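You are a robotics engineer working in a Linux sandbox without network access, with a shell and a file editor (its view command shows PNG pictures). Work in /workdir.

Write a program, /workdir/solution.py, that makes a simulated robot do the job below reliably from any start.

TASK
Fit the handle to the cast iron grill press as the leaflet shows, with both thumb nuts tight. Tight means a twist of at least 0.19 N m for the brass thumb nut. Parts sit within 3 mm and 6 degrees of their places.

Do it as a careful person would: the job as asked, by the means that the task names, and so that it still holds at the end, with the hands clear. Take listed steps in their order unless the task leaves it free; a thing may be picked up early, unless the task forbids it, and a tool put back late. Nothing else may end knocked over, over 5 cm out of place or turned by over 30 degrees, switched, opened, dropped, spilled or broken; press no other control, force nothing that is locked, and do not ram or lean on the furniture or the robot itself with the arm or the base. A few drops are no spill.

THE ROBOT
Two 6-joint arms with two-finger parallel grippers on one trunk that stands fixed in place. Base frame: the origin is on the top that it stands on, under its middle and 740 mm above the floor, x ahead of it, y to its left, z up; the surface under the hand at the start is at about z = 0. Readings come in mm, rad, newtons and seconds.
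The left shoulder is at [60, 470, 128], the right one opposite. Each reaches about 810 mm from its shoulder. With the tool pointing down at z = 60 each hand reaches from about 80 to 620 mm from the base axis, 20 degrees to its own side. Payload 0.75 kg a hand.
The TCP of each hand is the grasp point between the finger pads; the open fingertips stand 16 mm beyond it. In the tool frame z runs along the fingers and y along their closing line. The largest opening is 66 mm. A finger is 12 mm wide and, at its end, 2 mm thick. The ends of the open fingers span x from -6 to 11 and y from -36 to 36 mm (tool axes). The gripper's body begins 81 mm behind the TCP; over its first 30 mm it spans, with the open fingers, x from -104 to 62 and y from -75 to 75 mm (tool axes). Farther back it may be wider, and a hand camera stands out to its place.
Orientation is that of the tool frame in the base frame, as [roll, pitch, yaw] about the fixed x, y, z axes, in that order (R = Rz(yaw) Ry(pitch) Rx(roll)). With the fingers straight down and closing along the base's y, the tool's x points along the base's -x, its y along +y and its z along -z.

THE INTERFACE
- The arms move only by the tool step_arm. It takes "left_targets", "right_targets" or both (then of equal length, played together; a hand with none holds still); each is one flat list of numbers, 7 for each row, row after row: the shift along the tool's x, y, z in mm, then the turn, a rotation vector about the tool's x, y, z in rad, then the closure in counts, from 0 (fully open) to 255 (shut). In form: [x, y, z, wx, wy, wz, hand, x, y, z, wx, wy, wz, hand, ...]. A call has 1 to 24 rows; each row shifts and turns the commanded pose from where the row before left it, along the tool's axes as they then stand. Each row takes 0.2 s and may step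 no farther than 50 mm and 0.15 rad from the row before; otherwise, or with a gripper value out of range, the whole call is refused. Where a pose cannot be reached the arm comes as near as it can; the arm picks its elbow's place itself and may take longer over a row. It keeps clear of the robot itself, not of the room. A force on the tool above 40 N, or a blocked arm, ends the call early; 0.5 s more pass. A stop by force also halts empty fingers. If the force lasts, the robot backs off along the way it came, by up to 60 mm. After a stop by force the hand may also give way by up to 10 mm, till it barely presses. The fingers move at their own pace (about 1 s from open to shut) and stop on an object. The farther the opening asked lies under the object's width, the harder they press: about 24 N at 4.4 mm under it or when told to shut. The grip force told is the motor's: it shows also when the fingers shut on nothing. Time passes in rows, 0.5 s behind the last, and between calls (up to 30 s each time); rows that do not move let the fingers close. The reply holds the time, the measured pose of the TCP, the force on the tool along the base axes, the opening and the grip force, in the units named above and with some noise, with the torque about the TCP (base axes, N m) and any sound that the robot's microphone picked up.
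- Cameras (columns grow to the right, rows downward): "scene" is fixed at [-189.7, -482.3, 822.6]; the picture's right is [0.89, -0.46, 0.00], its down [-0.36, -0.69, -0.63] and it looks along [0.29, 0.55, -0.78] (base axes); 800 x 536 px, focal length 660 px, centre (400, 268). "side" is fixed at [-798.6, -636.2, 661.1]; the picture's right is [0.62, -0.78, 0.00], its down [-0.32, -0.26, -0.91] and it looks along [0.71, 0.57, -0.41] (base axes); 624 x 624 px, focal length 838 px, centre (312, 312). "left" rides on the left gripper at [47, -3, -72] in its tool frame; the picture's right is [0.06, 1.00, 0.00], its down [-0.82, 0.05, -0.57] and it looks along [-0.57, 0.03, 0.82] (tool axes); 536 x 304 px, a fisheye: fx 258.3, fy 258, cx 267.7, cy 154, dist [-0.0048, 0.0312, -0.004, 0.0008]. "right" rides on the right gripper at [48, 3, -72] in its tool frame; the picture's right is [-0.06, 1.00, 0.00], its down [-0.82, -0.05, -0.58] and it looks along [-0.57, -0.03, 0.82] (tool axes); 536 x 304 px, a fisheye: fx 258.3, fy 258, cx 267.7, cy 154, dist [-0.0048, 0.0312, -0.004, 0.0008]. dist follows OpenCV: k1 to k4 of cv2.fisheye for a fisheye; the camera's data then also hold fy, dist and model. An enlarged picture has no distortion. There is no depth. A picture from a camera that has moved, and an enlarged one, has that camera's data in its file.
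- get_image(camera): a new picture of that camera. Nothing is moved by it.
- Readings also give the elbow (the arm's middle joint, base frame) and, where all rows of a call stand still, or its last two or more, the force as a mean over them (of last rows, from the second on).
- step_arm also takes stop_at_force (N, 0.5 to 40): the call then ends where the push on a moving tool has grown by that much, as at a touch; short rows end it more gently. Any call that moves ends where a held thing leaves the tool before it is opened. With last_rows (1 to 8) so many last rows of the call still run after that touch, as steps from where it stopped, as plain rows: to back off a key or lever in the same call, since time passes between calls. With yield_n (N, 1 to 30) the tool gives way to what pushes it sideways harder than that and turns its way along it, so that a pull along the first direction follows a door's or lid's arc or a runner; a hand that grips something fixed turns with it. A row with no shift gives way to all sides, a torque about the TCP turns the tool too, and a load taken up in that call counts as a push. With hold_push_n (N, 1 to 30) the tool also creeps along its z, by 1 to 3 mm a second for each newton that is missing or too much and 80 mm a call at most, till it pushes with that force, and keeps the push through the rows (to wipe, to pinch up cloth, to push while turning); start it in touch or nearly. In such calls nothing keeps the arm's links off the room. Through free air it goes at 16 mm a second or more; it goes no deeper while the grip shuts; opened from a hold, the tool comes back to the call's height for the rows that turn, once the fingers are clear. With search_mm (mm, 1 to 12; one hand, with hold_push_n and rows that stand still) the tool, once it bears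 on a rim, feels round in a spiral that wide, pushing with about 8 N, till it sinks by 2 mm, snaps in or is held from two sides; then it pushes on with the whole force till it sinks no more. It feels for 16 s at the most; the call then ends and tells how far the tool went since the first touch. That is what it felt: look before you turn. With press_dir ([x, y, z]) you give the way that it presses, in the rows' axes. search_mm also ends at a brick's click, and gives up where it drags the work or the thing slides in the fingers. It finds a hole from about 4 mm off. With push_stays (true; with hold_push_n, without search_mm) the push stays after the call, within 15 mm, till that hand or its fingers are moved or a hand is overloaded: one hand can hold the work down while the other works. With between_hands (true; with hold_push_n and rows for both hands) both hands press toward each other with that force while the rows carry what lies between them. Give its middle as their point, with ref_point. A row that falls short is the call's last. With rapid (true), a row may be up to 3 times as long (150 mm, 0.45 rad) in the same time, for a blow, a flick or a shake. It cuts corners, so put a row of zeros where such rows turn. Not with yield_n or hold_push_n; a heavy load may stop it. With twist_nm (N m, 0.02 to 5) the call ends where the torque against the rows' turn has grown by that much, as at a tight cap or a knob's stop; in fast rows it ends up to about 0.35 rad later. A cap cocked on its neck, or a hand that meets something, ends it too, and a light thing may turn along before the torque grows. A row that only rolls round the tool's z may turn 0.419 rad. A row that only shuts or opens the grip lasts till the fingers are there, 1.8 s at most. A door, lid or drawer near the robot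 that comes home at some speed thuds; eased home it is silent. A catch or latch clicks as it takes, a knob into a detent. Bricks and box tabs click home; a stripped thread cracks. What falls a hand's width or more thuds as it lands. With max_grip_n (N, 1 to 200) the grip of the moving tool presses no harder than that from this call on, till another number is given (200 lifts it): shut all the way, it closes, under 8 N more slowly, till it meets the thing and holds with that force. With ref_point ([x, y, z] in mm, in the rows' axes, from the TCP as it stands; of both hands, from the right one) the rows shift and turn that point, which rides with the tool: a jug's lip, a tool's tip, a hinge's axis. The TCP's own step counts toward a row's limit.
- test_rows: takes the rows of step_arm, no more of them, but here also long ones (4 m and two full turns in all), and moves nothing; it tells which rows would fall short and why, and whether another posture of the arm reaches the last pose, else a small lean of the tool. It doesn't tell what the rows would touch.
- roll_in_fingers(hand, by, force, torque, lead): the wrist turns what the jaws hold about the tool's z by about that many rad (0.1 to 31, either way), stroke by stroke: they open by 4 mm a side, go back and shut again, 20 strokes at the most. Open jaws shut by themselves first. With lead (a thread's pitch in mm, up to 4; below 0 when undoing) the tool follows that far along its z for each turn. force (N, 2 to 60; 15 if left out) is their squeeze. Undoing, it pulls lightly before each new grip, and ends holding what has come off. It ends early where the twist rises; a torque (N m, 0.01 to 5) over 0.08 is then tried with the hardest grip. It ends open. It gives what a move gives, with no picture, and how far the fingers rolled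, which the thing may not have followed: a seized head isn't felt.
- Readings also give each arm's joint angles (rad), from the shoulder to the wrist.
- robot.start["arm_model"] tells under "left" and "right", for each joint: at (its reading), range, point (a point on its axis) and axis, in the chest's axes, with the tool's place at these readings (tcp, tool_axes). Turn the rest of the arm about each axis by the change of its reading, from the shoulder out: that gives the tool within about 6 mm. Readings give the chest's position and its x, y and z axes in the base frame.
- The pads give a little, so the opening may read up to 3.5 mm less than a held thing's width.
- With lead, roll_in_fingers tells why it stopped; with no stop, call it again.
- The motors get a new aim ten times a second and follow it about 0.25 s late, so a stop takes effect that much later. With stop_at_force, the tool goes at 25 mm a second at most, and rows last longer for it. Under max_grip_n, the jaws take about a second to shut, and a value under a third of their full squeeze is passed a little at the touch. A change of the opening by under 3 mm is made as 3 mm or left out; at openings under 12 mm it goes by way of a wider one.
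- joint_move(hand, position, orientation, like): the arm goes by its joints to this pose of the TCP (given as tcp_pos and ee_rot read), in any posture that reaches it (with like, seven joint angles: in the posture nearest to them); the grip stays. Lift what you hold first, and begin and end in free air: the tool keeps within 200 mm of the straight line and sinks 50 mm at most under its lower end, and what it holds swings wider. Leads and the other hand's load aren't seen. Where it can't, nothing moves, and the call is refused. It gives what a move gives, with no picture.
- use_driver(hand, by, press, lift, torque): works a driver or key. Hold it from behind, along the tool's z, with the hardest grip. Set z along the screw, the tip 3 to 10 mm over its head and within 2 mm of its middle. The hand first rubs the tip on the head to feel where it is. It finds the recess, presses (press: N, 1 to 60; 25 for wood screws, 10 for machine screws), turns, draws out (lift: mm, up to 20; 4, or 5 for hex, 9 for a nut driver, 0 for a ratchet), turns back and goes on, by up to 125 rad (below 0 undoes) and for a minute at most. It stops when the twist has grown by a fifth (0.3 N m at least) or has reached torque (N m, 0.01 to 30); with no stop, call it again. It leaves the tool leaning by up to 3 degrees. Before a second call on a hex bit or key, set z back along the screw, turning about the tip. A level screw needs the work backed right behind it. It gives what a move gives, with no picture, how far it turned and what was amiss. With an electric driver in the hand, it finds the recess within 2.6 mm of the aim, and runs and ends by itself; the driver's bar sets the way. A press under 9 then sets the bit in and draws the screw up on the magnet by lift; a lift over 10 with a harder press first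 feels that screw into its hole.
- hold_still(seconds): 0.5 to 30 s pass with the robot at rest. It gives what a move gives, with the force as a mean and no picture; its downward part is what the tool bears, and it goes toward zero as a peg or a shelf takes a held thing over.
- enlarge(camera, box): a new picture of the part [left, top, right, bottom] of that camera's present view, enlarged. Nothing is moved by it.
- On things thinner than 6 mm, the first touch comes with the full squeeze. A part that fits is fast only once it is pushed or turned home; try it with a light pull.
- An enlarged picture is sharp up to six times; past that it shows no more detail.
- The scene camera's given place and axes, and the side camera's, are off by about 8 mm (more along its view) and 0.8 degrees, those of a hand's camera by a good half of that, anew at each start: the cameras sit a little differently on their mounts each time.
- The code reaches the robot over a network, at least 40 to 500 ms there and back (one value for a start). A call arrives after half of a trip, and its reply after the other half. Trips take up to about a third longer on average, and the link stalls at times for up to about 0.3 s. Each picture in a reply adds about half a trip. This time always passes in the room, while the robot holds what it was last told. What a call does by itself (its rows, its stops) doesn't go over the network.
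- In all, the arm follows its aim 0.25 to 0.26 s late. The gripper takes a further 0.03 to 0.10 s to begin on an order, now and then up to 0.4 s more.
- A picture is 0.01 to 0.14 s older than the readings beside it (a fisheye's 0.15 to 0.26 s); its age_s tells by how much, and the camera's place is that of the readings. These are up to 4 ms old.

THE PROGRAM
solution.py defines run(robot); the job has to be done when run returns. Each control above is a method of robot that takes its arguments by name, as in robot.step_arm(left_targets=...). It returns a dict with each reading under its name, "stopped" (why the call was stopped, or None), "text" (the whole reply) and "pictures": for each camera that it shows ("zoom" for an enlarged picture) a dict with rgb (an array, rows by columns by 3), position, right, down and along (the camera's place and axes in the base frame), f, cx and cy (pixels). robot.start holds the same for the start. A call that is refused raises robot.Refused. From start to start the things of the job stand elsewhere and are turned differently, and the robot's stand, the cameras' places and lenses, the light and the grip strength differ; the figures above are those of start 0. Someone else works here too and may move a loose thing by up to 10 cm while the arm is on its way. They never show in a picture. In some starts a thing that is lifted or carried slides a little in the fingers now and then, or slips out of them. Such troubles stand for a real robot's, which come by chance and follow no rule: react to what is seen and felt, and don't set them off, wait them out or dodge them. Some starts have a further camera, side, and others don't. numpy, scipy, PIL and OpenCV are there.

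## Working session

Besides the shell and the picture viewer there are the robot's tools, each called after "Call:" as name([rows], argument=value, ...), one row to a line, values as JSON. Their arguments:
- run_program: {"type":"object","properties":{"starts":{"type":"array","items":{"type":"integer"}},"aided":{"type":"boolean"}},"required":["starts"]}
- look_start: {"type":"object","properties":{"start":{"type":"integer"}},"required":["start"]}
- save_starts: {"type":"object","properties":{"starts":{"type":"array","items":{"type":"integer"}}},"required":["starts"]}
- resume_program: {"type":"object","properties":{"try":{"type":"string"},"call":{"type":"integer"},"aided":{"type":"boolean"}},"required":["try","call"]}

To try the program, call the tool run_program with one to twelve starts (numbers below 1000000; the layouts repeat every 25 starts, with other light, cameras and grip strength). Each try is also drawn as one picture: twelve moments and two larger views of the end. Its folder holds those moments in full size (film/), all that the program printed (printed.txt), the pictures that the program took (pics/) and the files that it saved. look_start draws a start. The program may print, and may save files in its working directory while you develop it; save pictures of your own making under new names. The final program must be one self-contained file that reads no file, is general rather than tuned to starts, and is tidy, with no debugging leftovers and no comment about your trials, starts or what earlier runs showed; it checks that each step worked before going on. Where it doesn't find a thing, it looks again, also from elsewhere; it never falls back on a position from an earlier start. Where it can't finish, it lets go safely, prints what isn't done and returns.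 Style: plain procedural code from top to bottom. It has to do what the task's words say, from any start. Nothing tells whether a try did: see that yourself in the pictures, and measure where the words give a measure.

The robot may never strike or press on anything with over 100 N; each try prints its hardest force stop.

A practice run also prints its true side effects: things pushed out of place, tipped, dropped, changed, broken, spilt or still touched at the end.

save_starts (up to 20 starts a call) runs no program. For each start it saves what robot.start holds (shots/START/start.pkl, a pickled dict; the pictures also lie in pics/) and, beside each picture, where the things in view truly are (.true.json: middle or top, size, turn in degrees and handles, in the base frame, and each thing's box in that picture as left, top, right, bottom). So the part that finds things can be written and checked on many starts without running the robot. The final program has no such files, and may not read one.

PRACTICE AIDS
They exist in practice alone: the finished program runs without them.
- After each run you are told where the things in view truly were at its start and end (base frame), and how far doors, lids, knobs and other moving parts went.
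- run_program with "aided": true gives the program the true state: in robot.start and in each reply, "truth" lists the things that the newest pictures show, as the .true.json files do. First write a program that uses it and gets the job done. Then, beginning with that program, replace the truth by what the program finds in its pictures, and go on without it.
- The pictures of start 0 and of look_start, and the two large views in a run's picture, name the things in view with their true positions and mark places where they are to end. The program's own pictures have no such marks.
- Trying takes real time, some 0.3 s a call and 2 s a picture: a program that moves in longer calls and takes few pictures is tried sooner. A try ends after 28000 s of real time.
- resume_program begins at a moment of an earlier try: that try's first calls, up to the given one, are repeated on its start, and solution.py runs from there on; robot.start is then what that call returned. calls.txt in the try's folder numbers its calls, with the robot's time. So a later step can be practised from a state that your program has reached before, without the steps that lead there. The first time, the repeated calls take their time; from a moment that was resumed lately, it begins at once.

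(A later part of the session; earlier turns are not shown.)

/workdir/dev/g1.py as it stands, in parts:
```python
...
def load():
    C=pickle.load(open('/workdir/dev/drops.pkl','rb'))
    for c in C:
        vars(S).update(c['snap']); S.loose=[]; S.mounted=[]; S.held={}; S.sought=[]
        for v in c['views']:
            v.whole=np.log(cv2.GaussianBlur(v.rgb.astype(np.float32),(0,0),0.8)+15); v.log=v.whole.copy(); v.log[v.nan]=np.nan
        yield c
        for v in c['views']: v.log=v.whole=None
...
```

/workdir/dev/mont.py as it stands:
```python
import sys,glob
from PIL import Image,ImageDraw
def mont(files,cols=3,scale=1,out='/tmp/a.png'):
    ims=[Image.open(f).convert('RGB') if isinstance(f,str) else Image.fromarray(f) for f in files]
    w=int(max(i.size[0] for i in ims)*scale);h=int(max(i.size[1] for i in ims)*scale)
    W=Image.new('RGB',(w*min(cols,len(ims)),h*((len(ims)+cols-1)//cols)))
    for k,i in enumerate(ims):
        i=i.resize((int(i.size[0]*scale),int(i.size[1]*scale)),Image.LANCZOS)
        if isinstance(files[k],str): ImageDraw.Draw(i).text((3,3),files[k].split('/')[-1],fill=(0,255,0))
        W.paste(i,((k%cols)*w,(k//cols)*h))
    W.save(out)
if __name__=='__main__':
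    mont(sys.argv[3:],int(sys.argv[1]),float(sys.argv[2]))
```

```bash
cd /workdir && python3 - <<'E'
import sys; sys.path.insert(0,'/workdir/dev')
from ck import *
for r,ck in (('025_start420','n1'),('025_start401','t2')):
    L=pickle.load(open(f'runs/{r}/log.pkl','rb'))['log']; n=0
    for e in L:
        if e['r'].get('stopped') and 'torque grew' not in e['r']['text']:
            h='left' if 'left_targets' in e['args'] or e['args'].get('hand')=='left' else 'right'; n+=1
            if n<9: print(e['n'],e['name'],h,e['r'][h+'_tcp_pos'],e['r'][h+'_ee_rot'],e['r'][h+'_force'],e['cmd'][h][:3,3].round(),e['r'][h+'_elbow'])
E
ls runs/025_start401/pics | awk -F_ '$1>=215 && $1<=240' | head -30 | tr '\n' ' '; python3 dev/mont.py 3 0.6 runs/025_start420/pics/000_scene.png runs/025_start401/pics/000_scene.png runs/025_start409/pics/000_scene.png $(ls runs/025_start4{20,01,09}/pics/000_side.png 2>/dev/null)
```

```text
598 step_arm right [382.0, -297.1, 168.8] [-3.133, -0.365, -3.135] [1.8, 1.1, -0.4] [ 414. -330.  104.] [183.1, -415.0, 402.9]
640 step_arm right [406.1, -259.3, 211.2] [-3.135, -0.36, 2.89] [-4.4, -1.3, -0.2] [ 497. -319.  104.] [202.9, -403.0, 390.0]
642 step_arm right [424.0, -331.7, 150.0] [3.13, 0.155, 2.658] [-5.1, -1.6, -0.5] [ 433. -341.  115.] [130.8, -437.8, 424.0]
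644 step_arm right [434.9, -312.1, 160.4] [-3.077, -0.033, 2.813] [-2.2, -0.7, 3.3] [ 513. -325.  108.] [173.9, -419.9, 407.1]
646 step_arm right [436.8, -278.5, 167.3] [-3.117, -0.101, 2.564] [0.5, 0.3, 3.8] [ 489. -326.  108.] [186.1, -411.1, 399.9]
664 step_arm right [399.9, -325.9, 185.9] [-3.086, -0.496, 2.744] [-2.6, -1.5, -1.1] [ 449. -320.   99.] [204.1, -430.9, 394.7]
716 step_arm right [408.8, -310.4, 141.4] [3.103, -0.375, 2.271] [-6.6, -1.5, -1.1] [ 409. -321.  103.] [171.2, -441.9, 412.2]
761 step_arm right [398.7, -254.2, 213.9] [-3.074, -0.475, 2.857] [-1.1, 0.4, 5.5] [ 519. -308.  104.] [218.9, -395.0, 377.9]
565 step_arm right [410.4, -431.4, 131.6] [-3.112, -0.363, 2.697] [-1.9, 0.2, -2.0] [ 418. -438.   95.] [190.2, -466.1, 405.1]
573 step_arm right [402.6, -425.5, 160.0] [-2.782, -0.351, 2.55] [-2.2, 1.0, 3.7] [ 424. -433.   68.] [204.8, -448.0, 397.1]
576 step_arm right [401.6, -429.2, 159.6] [-2.805, -0.363, 2.59] [0.3, -0.7, 0.1] [ 414. -433.   50.] [203.1, -450.1, 398.0]
577 step_arm right [398.6, -429.3, 153.5] [-2.852, -0.412, 2.676] [-2.6, -0.2, -2.1] [ 399. -437.   50.] [203.0, -451.2, 398.1]
578 step_arm right [396.9, -429.9, 148.7] [-2.879, -0.44, 2.724] [-2.9, 0.1, -2.7] [ 415. -433.   26.] [204.2, -451.9, 397.1]
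581 step_arm right [397.5, -470.4, 149.8] [-3.056, -0.473, -2.991] [-5.0, -0.6, -2.0] [ 420. -425.   96.] [195.0, -459.9, 401.8]
588 step_arm right [400.0, -428.4, 160.0] [-2.943, -0.442, 3.137] [-0.4, 0.8, 3.0] [ 424. -427.   69.] [196.1, -444.1, 400.9]
590 step_arm right [399.4, -428.3, 154.2] [-2.953, -0.454, -3.119] [0.3, -0.2, -0.9] [ 414. -430.   50.] [198.0, -444.1, 400.1]
233_zoom.json 233_zoom.png 238_zoom.json 238_zoom.png 
```

View /tmp/a.png

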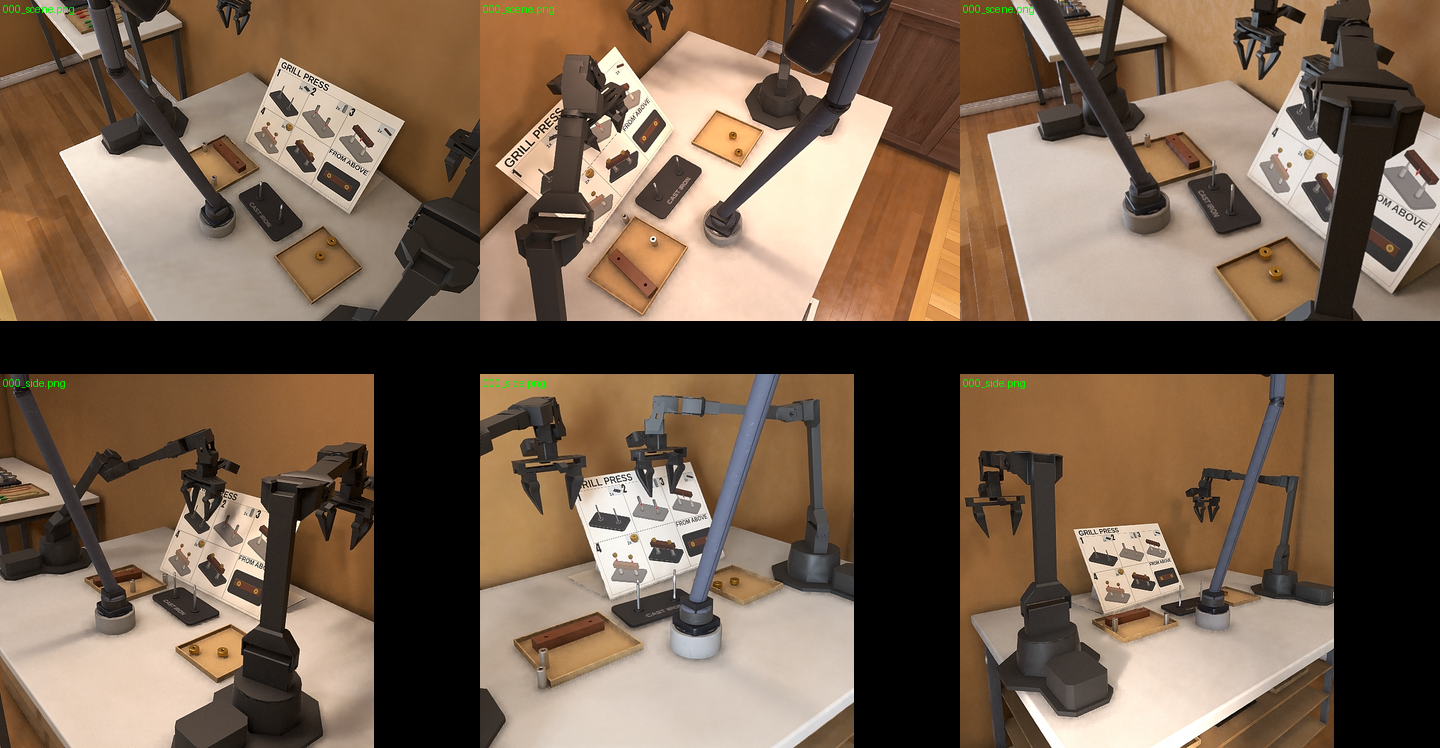

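```bash
cd /workdir && F='MISHAP|stage|put|pick|over|examine|TRUTH steel|TRUTH brass|stopped in|CHECK|reach|down'; for s in 409; do echo == $s; grep -E "$F" runs/025_start$s/notes.txt | cut -c1-150 | uniq -f2 | head -32; done;  echo == 406; grep -E "$F" runs/025_start406/notes.txt | grep -v "  down" | cut -c1-130 | uniq -f2 | head -75
```

```text
== 409
[40 84s] MISHAP the pictures of the plate do not agree
[123 247s] CHECKPOINT prep call 123
[123 247s] reach 12.2 [0. 0. 0.] (-1, 12) [2, -5]
[141 283s] reach 0.4 [ 8.42 -2.79 -0.08] None [7, 6]
[141 283s] CHECKPOINT reach call 141
[149 301s] pick standoff 5.0 3.7 [ 0. 18.] 30 0.97 [-0.17  0.08  0.05  0.   -0.   -0.  ]
[155 310s]   down [ 0.77  0.07  0.05 -0.   -0.    0.  ]
[159 320s]    TRUTH steel standoff [90.0, -35.0, 8.0] yaw -158.0 tilt 90 [-2.0, 18.0]
[159 320s] MISHAP DROP standoff
[172 348s] examine standoff [ 96.59 -33.98   9.85] 80 [ 93.24 -36.07   5.9 ] 89
[172 348s] stage right 90 [ 298.   -378.      7.85]
[177 373s] pick standoff -1.2 -11.9 [21.7 30. ] 50 0.74 [-1.03  0.04 -0.5  -0.07  0.06  0.  ]
[184 386s] MISHAP the fingers did not get down round the standoff
[193 400s] examine standoff [ 93.04 -35.61   6.8 ] 107 [ 93.14 -36.18   7.48] 92
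[193 400s] stage left 90 [310.   270.     7.85]
[202 437s] pick standoff -1.5 -13.0 [-158.38  -45.  ] 50 0.92 [-2.16  0.63 -0.48  0.4  -0.39 -0.  ]
[215 457s] MISHAP the fingers did not get down round the standoff
[228 488s] examine standoff [ 94.02 -36.34   5.8 ] 79 [ 93.89 -35.07   6.67] 90
[228 488s] stage left 90 [310.   270.     7.85]
[239 533s] pick standoff -1.0 -15.6 [-158.3  -45. ] 50 0.81 [-1.83  0.25  1.23  0.09  0.21  0.  ]
[251 551s] MISHAP the fingers did not get down round the standoff
[262 575s] examine standoff [ 94.09 -36.31   5.95] 104 [ 93.11 -36.11   7.73] 89
[262 575s] stage left 90 [310.   270.     7.85]
[269 605s] pick standoff -1.1 -14.7 [21.66 30.  ] 50 0.8 [-0.71 -0.74  1.47  0.17  0.08 -0.  ]
[281 624s] MISHAP the fingers did not get down round the standoff
[291 643s] examine standoff [ 94.29 -37.21   7.11] 114 [ 92.94 -35.98   6.96] 89
[291 643s] stage left 90 [310.   270.     7.85]
[298 673s] pick standoff -1.1 -17.7 [21.64 30.  ] 50 0.83 [-0.24 -0.18  0.76  0.09  0.18 -0.  ]
[309 691s] MISHAP the fingers did not get down round the standoff
[321 718s] examine standoff [ 93.36 -36.63   7.55] 102 [ 93.77 -35.91   6.36] 90
[321 718s] stage left 90 [310.   270.     7.85]
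[332 759s] pick standoff -0.8 -18.4 [-157.84  -45.  ] 50 0.95 [-1.34 -0.55  0.69 -0.38  0.24 -0.  ]
== 406
[78 166s] CHECKPOINT prep call 78
[78 166s] reach 56.1 [0. 0. 0.] (-1, 45) [-16, -41]
[95 204s] reach 6.4 [31.67 -1.28 -0.31] (1, 6) [0, 4]
[113 240s] reach 0.8 [35.66 -0.09 -0.28] None [5, 7]
[113 240s] CHECKPOINT reach call 113
[124 266s] pick standoff 5.5 3.8 [ 0. 12.] 30 0.82 [ 0.04 -0.34  0.35  0.    0.   -0.  ]
[130 279s]    TRUTH steel standoff [178.0, 55.0, 8.0] yaw -8.0 tilt 90 [0.0, 15.0]
[130 279s] MISHAP DROP standoff
[146 317s] examine standoff [181.23  58.11  18.25] 134 [179.94  56.96   7.71] 90
[146 317s] stage left 90 [310.   366.     7.85]
[151 350s] pick standoff 2.8 2.4 [82.11  0.  ] 30 0.87 [-0.04  0.67  0.4   0.05 -0.23 -0.  ]
[156 360s] put [310.   366.     7.85] 2.8 [90.  0.]
[162 373s]    TRUTH steel standoff [309.0, 346.0, 8.0] yaw 1.0 tilt 90 [0.0, 15.0]
[174 395s] examine standoff [310.   348.     7.85] 126 [310.46 347.66   7.74] 90
[174 395s] stage left 0 [310.  360.    0.1]
[179 422s] pick standoff 1.5 0.4 [90.84 38.  ] 30 0.84 [-0.78  0.1  -0.51 -0.11  0.64  0.  ]
[183 430s]    TRUTH steel standoff [310.0, 346.0, 8.0] yaw 2.0 tilt 90 [0.0, 15.0]
[184 432s] put [310.  360.    0.1] 2.1 [-75. -52.]
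[202 471s] examine standoff [310.  360.   18.1] 189 [310.8  359.51  18.46] 1
[207 493s] pick standoff 5.5 3.7 [ 3.12 18.  ] 30 0.88 [-0.15 -0.17 -0.35 -0.   -0.   -0.  ]
[214 509s]    TRUTH steel standoff [301.0, 294.0, 8.0] yaw 156.0 tilt 90 [-2.0, 18.0]
[214 509s] MISHAP DROP standoff
[228 538s] examine standoff [143.05 -11.9   20.1 ] -70 [131.09 -24.25  14.31] 69
[236 561s] examine standoff [  81.05 -208.9    18.25] -32 [  66.26 -206.09   28.7 ] 101
[247 589s] examine standoff [132.69 286.13  22.11] 190 [132.73 286.6   23.03] 1
[252 608s] pick standoff 5.2 3.7 [-2.2 18. ] 30 0.99 [-0.22 -0.31  0.06 -0.    0.   -0.  ]
[257 616s] over 3.0 1.3 [65.59 18.14]
[273 641s] CHECKPOINT s1 call 273
[286 669s] examine standoff [302.   294.5    9.85] 144 [302.64 295.71   7.35] 90
[292 692s] pick standoff 1.6 0.2 [-114.3  -52. ] 30 0.9 [-1.08 -1.7   0.61  0.38  0.08  0.  ]
[300 704s] over 3.0 1.9 [80.59 37.8 ]
[340 764s] CHECKPOINT s2 call 340
[349 783s] pick handle 5.5 3.2 [89.23 18.  ] 44 0.89 [ 0.22 -0.52  0.48 -0.   -0.    0.01]
[354 791s] over 3.0 2.2 [80.35 18.07]
[376 827s] CHECKPOINT h call 376
[387 851s] pick nut 4.6 3.6 [75. -0.] 37.6 0.86 [ 0.05 -0.34  0.07  0.   -0.   -0.  ]
[394 867s]    TRUTH brass thumb nut [158.0, -174.0, 8.0] yaw 162.0 tilt 180 [0.0, 15.0]
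[394 867s] MISHAP DROP nut
[405 887s] examine nut [ 161.87 -121.91   85.7 ] -80 [ 161.09 -137.17   83.01] 96
[413 906s] examine nut [ 187.74 -174.75   12.55] -98 [ 162.54 -164.05    4.95] 90
[420 925s] examine nut [179.87  -9.41  84.55] -60 [169.5    4.15  98.79] 92
[427 944s] examine nut [ 170.79 -285.65   11.49] 184 [ 169.89 -286.54   11.79] 0
[432 962s] pick nut 4.8 4.0 [-4.23 -0.  ] 37.6 0.89 [ 0.4  -0.11  0.45  0.   -0.   -0.  ]
[438 975s]    TRUTH brass thumb nut [147.0, -209.0, 12.0] yaw -32.0 tilt 180 [4.0, 19.0]
[438 975s] MISHAP DROP nut
[451 998s] examine nut [ 186.21 -174.06   12.55] -86 [ 175.03 -172.44    5.64] 77
[464 1033s] examine nut [141.21  28.94  12.55] -110 [143.55  28.96  24.18] 30
[475 1065s] examine nut [ 161.87 -121.91   85.7 ] -96 [ 163.96 -119.57  106.64] 94
[483 1084s] examine nut [ 160.32 -171.21    7.21] 309 [ 159.43 -172.6     7.38] 180
[483 1084s] stage right 180 [ 154. -276.   19.]
[490 1118s] pick nut 2.5 2.0 [86.18 -0.  ] 32.6 0.94 [-0.17  0.54  0.46  0.05 -0.29  0.  ]
[496 1129s] put [ 154. -276.   19.] 2.5 [ 0. -0.]
[502 1142s]    TRUTH brass thumb nut [153.0, -276.0, 12.0] yaw 74.0 tilt 180 [4.0, 19.0]
[513 1162s] examine nut [ 154.  -276.    11.5] 242 [ 153.98 -274.12   11.76] 180
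[513 1162s] stage right 180 [ 154. -276.   19.]
[518 1194s] pick nut 2.5 2.5 [2.63 0.  ] 32.6 0.88 [ 0.22 -0.83 -0.1   0.06 -0.08 -0.  ]
[521 1199s]    TRUTH brass thumb nut [154.0, -275.0, 12.0] yaw 74.0 tilt 180 [4.0, 19.0]
[522 1202s] put [ 154. -276.   19.] 2.5 [ 0. -0.]
[528 1213s]    TRUTH brass thumb nut [153.0, -278.0, 12.0] yaw 72.0 tilt 180 [4.0, 19.0]
[540 1231s] examine nut [ 154.  -276.    11.5] 267 [ 154.   -276.69   11.54] 180
[540 1231s] stage right 180 [ 154. -276.   19.]
[545 1266s] pick nut 2.5 2.5 [-4.55 -0.  ] 32.6 0.88 [ 0.42 -0.71  0.22  0.09  0.05  0.  ]
[551 1276s] put [ 154. -276.   19.] 2.5 [ 0. -0.]
[556 1286s]    TRUTH brass thumb nut [152.0, -276.0, 12.0] yaw 73.0 tilt 180 [4.0, 19.0]
[567 1305s] examine nut [ 154.  -276.    11.5] 289 [ 152.4  -275.05   11.6 ] 180
[567 1305s] stage right 180 [ 154. -276.   19.]
[572 1340s] pick nut 2.5 2.5 [-6.4 -0. ] 32.6 0.87 [ 0.85  0.01  0.26 -0.15  0.17 -0.  ]
[576 1347s]    TRUTH brass thumb nut [152.0, -277.0, 12.0] yaw 73.0 tilt 180 [4.0, 19.0]
[577 1349s] put [ 154. -276.   19.] 2.5 [ 0. -0.]
[593 1378s] examine nut [ 154.  -276.    11.5] 254 [ 153.79 -274.98   11.88] 180
[593 1378s] stage right 180 [ 154. -276.   19.]
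[598 1402s] pick nut 2.5 2.5 [-6.18  0.  ] 32.6 0.88 [-0.51 -0.21  0.25  0.45  0.03 -0.  ]
[602 1410s] put [ 154. -276.   19.] 2.5 [ 0. -0.]
[607 1419s]    TRUTH brass thumb nut [153.0, -277.0, 12.0] yaw 85.0 tilt 180 [4.0, 19.0]
[609 1423s] MISHAP the nut could not be gripped for its place
```

```bash
cd /workdir; wc -l src/*.py; cat src/00_head.py src/10_geometry.py src/20_arm.py
```

```text
   78 src/00_head.py
  101 src/10_geometry.py
  304 src/20_arm.py
  313 src/30_pictures.py
  236 src/40_table.py
  362 src/50_parts.py
  108 src/60_plate.py
  240 src/70_job.py
 1742 total
"""Fit the handle to the cast iron grill press: standoffs, handle, thumb nuts.

Each hand first calibrates itself and its camera by looking at the plate. Parts are found by
their edges, measured again just before they are gripped and once more in the fingers, and
every step is checked by sight or by feel.

Lengths are in mm, angles in rad, places in the base frame. A pose is a 4 x 4 matrix. A part's
own frame has its origin in the middle of its underside and z along its holes.
"""
from collections import namedtuple
from functools import cache
from itertools import product
from types import SimpleNamespace

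import cv2
import numpy as np
from scipy import ndimage
from scipy.spatial.transform import Rotation

HANDS = ("left", "right")
SIDE = {"left": 1, "right": -1}
UP = np.array([0.0, 0.0, 1.0])
DEG = np.pi / 180

# Shapes: half length and width, corner radius, height, where the side wall ends below, holes along x,
# and by how much the holes, or else the whole, stand out in a picture.
Shape = namedtuple("Shape", "name half corner top skirt holes contrast")
PLATE = Shape("plate", (95, 51.9), 13.9, 9, 2, (), 0.8)
STANDOFF = Shape("standoff", (8, 8), 8, 36, 0.5, (0,), 0.3)
HANDLE = Shape("handle", (72, 15), 0.5, 22, 0.5, (-48, 48), 0.3)
NUT = Shape("nut", (11.8, 11.8), 11.8, 15, 5.5, (0,), 0.3)
HUB = Shape("hub", (7.5, 7.5), 7.5, 5.5, 0.5, (0,), 0)  # of a nut
STUD = Shape("stud", (3, 3), 3, 86.4, 16, (), 0)
TRAYS = {"left": Shape("tray", (95, 85), 0, 14, 0, (), 0.45), "right": Shape("tray", (75, 85), 0, 14, 0, (), 0.45)}
PARTS = {"left": (HANDLE, STANDOFF), "right": (NUT,)}
# How a part may come to rest: tilts, each with the turns about the vertical at which it is looked for (degrees).
RESTS = {STANDOFF: {0: [0], 58: range(0, 360, 12), 90: range(0, 180, 12)},
         NUT: {0: [0], 48: range(0, 360, 24), 90: range(0, 360, 15), 180: [0]},
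         HANDLE: {0: range(0, 180, 4), 25: range(0, 360, 4), 90: range(0, 180, 4)}}
# The tilts at which a part may be set aside, the most useful first. The handle falls flat from its second.
SET_DOWN = {STANDOFF: (0, 90), NUT: (0, 90, 180), HANDLE: (0, 42)}
BEVEL, HOLE = 0.6, 3.9
STUD_TOP = 86.4
STANDOFF_SEAT, HANDLE_SEAT, NUT_SEAT = 16.0, 52.0, 74.0
NUT_REST = 80.0  # a nut slides down this far before its thread takes
TIGHT = 0.19  # N m
PLATE_GYRATION = 75.0  # how far from its middle the plate seems to rub on the table
PLATE_FACE, TRAY_FLOOR, TRAY_WALL = 12.0, 4.0, 4.0
LEAFLET_SLOPE, LEAFLET_WIDTH = 60 * DEG, 420

# The arms.
JOINTS = [0, 1, 3, 4, 5, 6]
WAIST_LIMIT = 1.335  # the robot refuses to swing an arm farther inward
# Command less reading of each joint after it has moved down, and up: friction and weight.
# It changes as the upper arm reaches out and as the tool leans.
JOINT_LAG = np.array([[-0.30, -1.08, -1.08, -0.12, -0.18, -0.37], [0.30, -0.02, -0.02, 0.12, 0.14, 0.37]]) * DEG
LAG_BY_REACH = np.array([[0, -1.24, 0, 0, 0, 0], [0, -0.64, 0, 0, 0, 0]]) * DEG
LAG_BY_LEAN = np.array([0, -0.37, 0, -0.6, -0.3, 0]) * DEG
JOINT_JITTER = np.array([0.08, 0.12, 0.13, 0.08, 0.12, 0.15]) * DEG
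BODY = np.array(list(product(np.linspace(-104, 62, 9), np.linspace(-75, 75, 7), (-81, -111))))  # of a gripper
OPEN = 66.0
MOST_SLANT = 53  # degrees by which the tool may slant near the table
TURNING_LEANS = (38, 45, 52)  # gripped so, a part can be given a quarter turn
TRAVEL_HEIGHT = 145.0
NUT_PADS, NUT_GAP = np.array([0, 0, 11.5]), 33.0  # where in the tool a nut is turned, and the gap between strokes
STROKE = 5.6

S = SimpleNamespace()  # all that is known about the robot and the table


class Mishap(Exception):
    """Something went wrong that another attempt may set right."""


class Unfinished(Exception):
    """A step of the job could not be done."""


# ---------------------------------------------------------------- geometry

def turn(vector):
    return cv2.Rodrigues(np.asarray(vector, float))[0]


def turn_vector(matrix):
    return Rotation.from_matrix(matrix).as_rotvec()


def pose(position=(0, 0, 0), rotation=np.eye(3)):
    result = np.eye(4)
    result[:3, :3], result[:3, 3] = rotation, position
    return result


def inverse(T):
    return pose(-T[:3, :3].T @ T[:3, 3], T[:3, :3].T)


def apply(T, points):
    return np.asarray(points, float) @ T[:3, :3].T + T[:3, 3]


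def shifted(T, by):
    return pose(T[:3, 3] + by, T[:3, :3])


def unit(vectors):
    return vectors / (np.linalg.norm(vectors, axis=-1, keepdims=True) + 1e-12)


def from_axes(position, axes):
    u, _, vt = np.linalg.svd(np.array(axes, float).T)
    return pose(position, u @ vt)


def flat_pose(x, y, yaw, z=0.0):
    return pose((x, y, z), turn(UP * yaw))


def pointing(yaw, lean=0.0):
    """The tool pointing down; a lean takes the wrist away from the camera's side."""
    return turn(UP * yaw) @ turn([0, lean, 0]) @ np.diag([-1.0, 1.0, -1.0])


def yaw_of(T):
    return np.arctan2(T[1, 0], T[0, 0])


def yaw_and_lean(tool):
    yaw = np.arctan2(-tool[0, 1], tool[1, 1])
    return yaw, np.arctan2(-tool[:3, 2] @ turn(UP * yaw)[:, 0], -tool[2, 2])


def is_round(shape):
    return shape.corner == shape.half[0]


def outline(half, corner, spacing):
    """Points round a rectangle with rounded corners, at z = 0, and their outward normals."""
    points, normals = [], []
    for k in range(4):
        R = turn(UP * k * np.pi / 2)
        a, b = half[k % 2] - corner, half[1 - k % 2] - corner
        count = int(2 * b / spacing)
        for s in (np.arange(count) + 0.5) / max(count, 1):
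            points.append(R @ [a + corner, b * (2 * s - 1), 0])
            normals.append(R[:, 0])
        count = round(corner * np.pi / 2 / spacing)
        for s in (np.arange(count) + 0.5) / max(count, 1):
            normal = turn(UP * s * np.pi / 2)[:, 0]
            points.append(R @ ([a, b, 0] + corner * normal))
            normals.append(R @ normal)
    return np.array(points), np.array(normals)


def shell(shape, T):
    """Points along the upper and lower edges of a shape at a pose."""
    return apply(T, np.vstack([outline(piece.half, piece.corner, 3)[0] + UP * z
                               for piece in [shape] + [HUB] * (shape is NUT) for z in (piece.skirt, piece.top - BEVEL)]))


def lying(shape, tilt, yaw):
    """The pose of a part that rests over the origin, tilted by so many degrees; the handle about its length."""
    T = flat_pose(0, 0, yaw) @ pose(rotation=turn([tilt * DEG, 0, 0])) @ pose(-UP * shape.top / 2)
    return shifted(T, -UP * (shell(shape, T)[:, 2].min() - BEVEL * abs(T[2, 2])))


def rim(points, normals, z):
    """An outline at a height as edges: pairs of a point and the next one along it."""
    points = points + UP * np.reshape(z, (-1, 1))
    return np.stack([points, points + 0.1 * np.cross(UP, normals)], 1)


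def line(start, end, count):
    """A straight line as edges."""
    points = np.linspace(start, end, count)
    return np.stack([points, points + 0.1 * unit(points[-1] - points[0])], 1)


# ---------------------------------------------------------------- the arms' model

# A hand's calibration: joint offsets, shift and turn of its camera on the tool,
# shift of its shoulder, and the sag of four joints under their weight.
OFFSET, MOUNT, SHOULDER, SAG = slice(0, 6), slice(6, 12), slice(12, 15), slice(15, 19)
CALIBRATION_SPREAD = np.r_[np.array([2, 1, 1.5, 4, 4, 3]) * DEG, 6, 4, 7, [0.5 * DEG] * 3,
                           [1.5] * 3, np.array([0.4, 0.5, 0.4, 0.4]) * DEG]
SLOT = {"left": slice(0, 19), "right": slice(19, 38)}
PLACE = slice(38, 41)  # the plate's x, y and yaw are estimated along with them


def forward(hand, q):
    """The tool's pose at these joint angles, with each joint's axis and a point on it."""
    arm = S.arm[hand]
    R, t, axes, points = np.eye(3), S.chest, [], []
    for axis, point, angle in zip(arm.axes, arm.points, q - arm.rest):
        axes.append(R @ axis)
        points.append(R @ point + t)
        step = turn(axis * angle)
        t, R = t + R @ (point - step @ point), R @ step
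    return pose(t, R) @ arm.tool, np.array(axes), np.array(points)


def jacobian(hand, q, point):
    _, axes, points = forward(hand, q)
    return np.vstack([np.cross(axes, point - points).T, axes.T])


def true_pose(hand, q, state=None):
    """Where the tool really is when the joints read q."""
    c = (S.state if state is None else state)[SLOT[hand]]
    T, axes, points = forward(hand, q)
    arms = np.array([(points[4] - points[1]) / 500, (points[4] - points[2]) / 300, T[:3, 2], T[:3, 2]])
    sag = np.r_[0, c[SAG] * (axes[1:5] * np.cross(UP, arms)).sum(1), 0]
    return shifted(forward(hand, q + c[OFFSET] + sag)[0], c[SHOULDER])


def solve_joints(hand, target, q, true=True):
    """Joint readings that bring the tool to the target, starting from q; and what is left over."""
    weight = np.array([1, 1, 1, 300, 300, 300])
    for _ in range(30):
        T = true_pose(hand, q) if true else forward(hand, q)[0]
        error = weight * np.r_[target[:3, 3] - T[:3, 3], turn_vector(target[:3, :3] @ T[:3, :3].T)]
        if np.abs(error).max() < 0.01:
            break
        J = weight[:, None] * jacobian(hand, q, T[:3, 3])
        step = np.linalg.solve(J.T @ J + 30 * np.eye(6), J.T @ error)
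        q = q + step * min(1, 0.4 / np.abs(step).max())
    return q, np.abs(error).max()


def read_pose(hand):
    rotation = Rotation.from_euler("xyz", S.reply[hand + "_ee_rot"]).as_matrix()
    return pose(S.reply[hand + "_tcp_pos"], rotation)


def take_readings(reply):
    S.reply = reply
    for hand in HANDS:
        rough = np.array(reply[hand + "_joint angles"])[JOINTS]
        S.joints[hand] = solve_joints(hand, read_pose(hand), rough, true=False)[0]


def tool_now(hand):
    return true_pose(hand, S.joints[hand])


def joints_for(hand, target):
    """Joint readings for a true pose, in the elbow-up posture."""
    wrist = target[:3, 3] - 200 * target[:3, 2] - S.arm[hand].points[0]
    bearing = np.arctan2(wrist[1], wrist[0])
    q = np.array([bearing * S.arm[hand].axes[0][2], 0.1, 1.4, 0, 1.6, 0])
    T, axes, _ = forward(hand, q)
    q[5] = np.arctan2(np.cross(T[:3, 1], target[:3, 1]) @ axes[5], T[:3, 1] @ target[:3, 1])
    q, error = solve_joints(hand, target, q)
    q[5] = (q[5] + np.pi) % (2 * np.pi) - np.pi
    return q, error


def waist_margin(hand, target):
    """How many mm the wrist could still swing inward at this pose."""
    c = S.state[SLOT[hand]]
    wrist = target[:3, 3] - 200 * target[:3, 2] - S.arm[hand].points[0] - c[SHOULDER]
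    waist = np.arctan2(wrist[1], wrist[0]) * S.arm[hand].axes[0][2] - c[OFFSET][0]
    return (WAIST_LIMIT - JOINT_LAG[1, 0] - waist) * np.hypot(*wrist[:2])


def tipped(hand, tool, pivot, axis, most):
    """The least turn of the tool about a level axis through a pivot that lets the arm get there, up to most degrees."""
    helps = waist_margin(hand, shifted(tool, np.cross(axis, UP))) > waist_margin(hand, tool)
    for angle in np.arange(0, most + 0.1, 0.5) * (DEG if helps else -DEG):
        R = turn(axis * angle)
        change = pose(pivot - R @ pivot, R)
        if waist_margin(hand, change @ tool) > 2.5:
            break
    return change


def stretch(hand, target):
    """By how many mm the wrist is farther from the shoulder than where the arm moves finely."""
    return max(0, np.linalg.norm(target[:3, 3] - 200 * target[:3, 2] - S.arm[hand].points[1] - S.chest) - 490)


def reachable(hand, target):
    arm = S.arm[hand]
    wrist, *body = np.hypot(*(apply(target, np.vstack([-200 * UP, BODY])) - arm.points[0])[:, :2].T)
    if wrist < 130 or min(body) < 95 or waist_margin(hand, target) < 0:
        return False
    q, error = joints_for(hand, target)
    return error < 0.1 and min(q[2], q[4]) > 0.4 and np.minimum(q - arm.limits[:, 0], arm.limits[:, 1] - q).min() > 0.08


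# ---------------------------------------------------------------- moving

def call(name, **arguments):
    reply = getattr(S.robot, name)(**arguments)
    if "left_tcp_pos" in reply:
        take_readings(reply)
    return reply


def span(shape, grip):
    """How wide a part is between the fingers, with the tool at this pose in the part's frame."""
    return shape.top if abs(grip[2, 1]) > 0.7 else 2 * shape.half[1]


def holds(hand, shape, grip=np.eye(4)):
    return -3 < finger_gap(hand) - span(shape, grip) < 1


def check_grip(hand):
    part = S.held.get(hand)
    if part and ("left the tool" in S.reply["text"] or not holds(hand, part.shape, inverse(part.pose))):
        S.command[hand], S.dropped = read_pose(hand), tool_now(hand)[:3, 3] * [1, 1, 0]
        raise Mishap(f"the {S.held.pop(hand).shape.name} slipped out of the fingers")


def lag_at(hand, q):
    """The middle and half the width of the band of commands within which friction holds each joint at q."""
    T, axes, points = forward(hand, q)
    reach, lean = axes[1] @ np.cross(UP, points[2] - points[1]) / 300, axes @ np.cross(UP, T[:3, 2])
    low, high = S.lag[hand] + LAG_BY_REACH * reach + LAG_BY_LEAN * lean
    return (high + low) / 2, (high - low) / 2


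def pin(hand):
    """In free air, tell the arm where to stand outright, so that its commanded pose is known."""
    q = S.joints[hand] + lag_at(hand, S.joints[hand])[0]
    q[0] = min(q[0], WAIST_LIMIT - 0.005)
    T = forward(hand, q)[0]
    try:
        call("joint_move", hand=hand, position=T[:3, 3].tolist(), like=np.insert(q, 2, 0).tolist(),
             orientation=Rotation.from_matrix(T[:3, :3]).as_euler("xyz").tolist())
        S.command[hand] = T
    except S.robot.Refused:
        return
    check_grip(hand)


def play(hand, rows, end, **options):
    """Play rows that lead to this commanded pose. False if the arm stopped or fell short."""
    S.command[hand] = end
    for first in range(0, len(rows), 7 * 24):
        reply = call("step_arm", **{hand + "_targets": np.round(rows[first:first + 7 * 24], 7).tolist()}, **options)
        check_grip(hand)
        if reply["stopped"] or "out of reach" in reply["text"]:
            S.command[hand] = read_pose(hand)
            return False
    return True


def wrist_angle(hand):
    return -SIDE[hand] * S.joints[hand][5]


def roll(hand, by, pace=0.41, **options):
    """Turn the wrist alone, clockwise as seen from above, pace rad a row."""
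    count = int(abs(by) / pace) + 1
    return play(hand, [0, 0, 0, 0, 0, by / count, S.grip[hand]] * count, S.command[hand] @ flat_pose(0, 0, by), **options)


def send(hand, commands, **options):
    """Play commanded joint angles, a row or more for each."""
    rows, last = [], S.command[hand]
    for q in commands:
        T = forward(hand, np.r_[min(q[0], WAIST_LIMIT), q[1:]])[0]
        way, spin = T[:3, 3] - last[:3, 3], turn_vector(last[:3, :3].T @ T[:3, :3])
        count = int(max(np.linalg.norm(way) / 48, np.linalg.norm(spin) / 0.145)) + 1
        for k in range(count):
            R = last[:3, :3] @ turn(spin * k / count)
            rows += [*(R.T @ way / count), *(spin / count), S.grip[hand]]
        last = T
    return play(hand, rows, last, **options)


def drive(hand, path, learn=False, **options):
    """Take the joints through a path of readings, leading each by its friction, and ease off at the end.

    In free air the lag that is left teaches how much lead the joints need.
    """
    q, side, commands = S.joints[hand], np.zeros(6), []
    for after in path:
        side = np.clip(side + (after - q) / (0.05 * DEG), -1, 1)
        middle, band = lag_at(hand, after)
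        commands.append(after + middle + side * band)
        q = after
    if not send(hand, commands + [commands[-1], q + middle], **options):
        return False
    if learn and commands[-1][0] < WAIST_LIMIT:
        short = np.clip(q - S.joints[hand], -0.5 * DEG, 0.5 * DEG) * ((np.abs(side) == 1) | (band > 0.45 * DEG))
        S.lag[hand] += short * (0.2 + 0.2 * np.array([side < 0, side > 0]))
        S.lag[hand] = np.clip(S.lag[hand], JOINT_LAG - 0.8 * DEG, JOINT_LAG + 0.8 * DEG)
    return True


def move(hand, *targets, pace=30.0, **options):
    """Take the tool along straight lines through true poses, pace mm a row."""
    q = S.joints[hand]
    start, path = true_pose(hand, q), []
    for target in targets:
        first, last = q, joints_for(hand, target)[0]
        count = int(max(np.linalg.norm(target[:3, 3] - start[:3, 3]) / pace,
                        np.abs(last - first).max() / min(0.13, pace / 150))) + 1
        for s in np.arange(1, count + 1) / count:
            blend = first + s * (last - first)
            between = pose(start[:3, 3] + s * (target[:3, 3] - start[:3, 3]), true_pose(hand, blend)[:3, :3])
            q, error = solve_joints(hand, between, blend)
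            q = blend if error > 0.1 else q
            path.append(q)
        start = target
    return drive(hand, path, **options)


def rise(hand, height):
    move(hand, shifted(tool_now(hand), UP * height), pace=10)


def climb(hand):
    if tool_now(hand)[2, 3] < TRAVEL_HEIGHT - 10:
        rise(hand, TRAVEL_HEIGHT - tool_now(hand)[2, 3])


def park(hand):
    climb(hand)
    pin(hand)
    move(hand, pose([240, SIDE[hand] * 420, 250], pointing(0)))
    S.working = None


def travel(hand, target):
    """Up, across and down to the target, once the other hand is out of the way."""
    if S.working not in (hand, None):
        park(S.working)
    S.working = hand
    climb(hand)
    pin(hand)
    over = [shifted(target, UP * (TRAVEL_HEIGHT - target[2, 3]))] if target[2, 3] < TRAVEL_HEIGHT - 5 else []
    return move(hand, *over, target)


def set_fingers(hand, gap):
    S.grip[hand] = int(round(255 * (1 - min(gap, OPEN) / OPEN)))
    call("step_arm", **{hand + "_targets": [0, 0, 0, 0, 0, 0, S.grip[hand]]})


def finger_gap(hand):
    return S.reply[hand + "_finger_gap"]


def pose_error(hand, target, point):
    """How far a point of the tool is from where the target pose puts it, and the turn that is missing."""
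    T = tool_now(hand)
    return np.r_[apply(target, point) - apply(T, point), turn_vector(target[:3, :3] @ T[:3, :3].T)]


def nudge(hand, target, point, tolerance, **options):
    """One small step toward the target, by as few joints as will do: each that moves adds jitter."""
    q = S.joints[hand]
    error = pose_error(hand, target, point) / tolerance
    J = jacobian(hand, q, apply(true_pose(hand, q), point)) / tolerance[:, None]
    best = np.inf, np.zeros(6)
    for used in map(np.array, list(product((False, True), repeat=6))[1:]):
        step = np.zeros(6)
        step[used] = np.linalg.lstsq(J[:, used], error, rcond=None)[0]
        cost = ((error - J @ step) ** 2).sum() + ((J * JOINT_JITTER)[:, used] ** 2).sum()
        if cost < best[0] and (step[0] <= 0 or q[0] + step[0] < WAIST_LIMIT - JOINT_LAG[1, 0]):
            best = cost, step
    count = int(abs(error[2] * tolerance[2]) / 3) + 1
    return drive(hand, [q + best[1] * (k + 1) / count for k in range(count)], **options)


def tolerances(sideways, height, tilt, twist):
    return np.array([sideways, sideways, height, tilt * DEG, tilt * DEG, twist * DEG])


def settle(hand, target, point, tolerance, tries=10):
    """In free air, nudge till a point of the tool is where the target pose puts it. Tells the worst miss."""
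    for attempt in range(tries + 1):
        error = pose_error(hand, target, point) / tolerance
        miss = max(np.hypot(*error[:2]), abs(error[2]), np.hypot(*error[3:5]), abs(error[5]))
        if miss < 1 + 0.1 * attempt or attempt == tries or not nudge(hand, target, point, tolerance, learn=True):
            return miss
```

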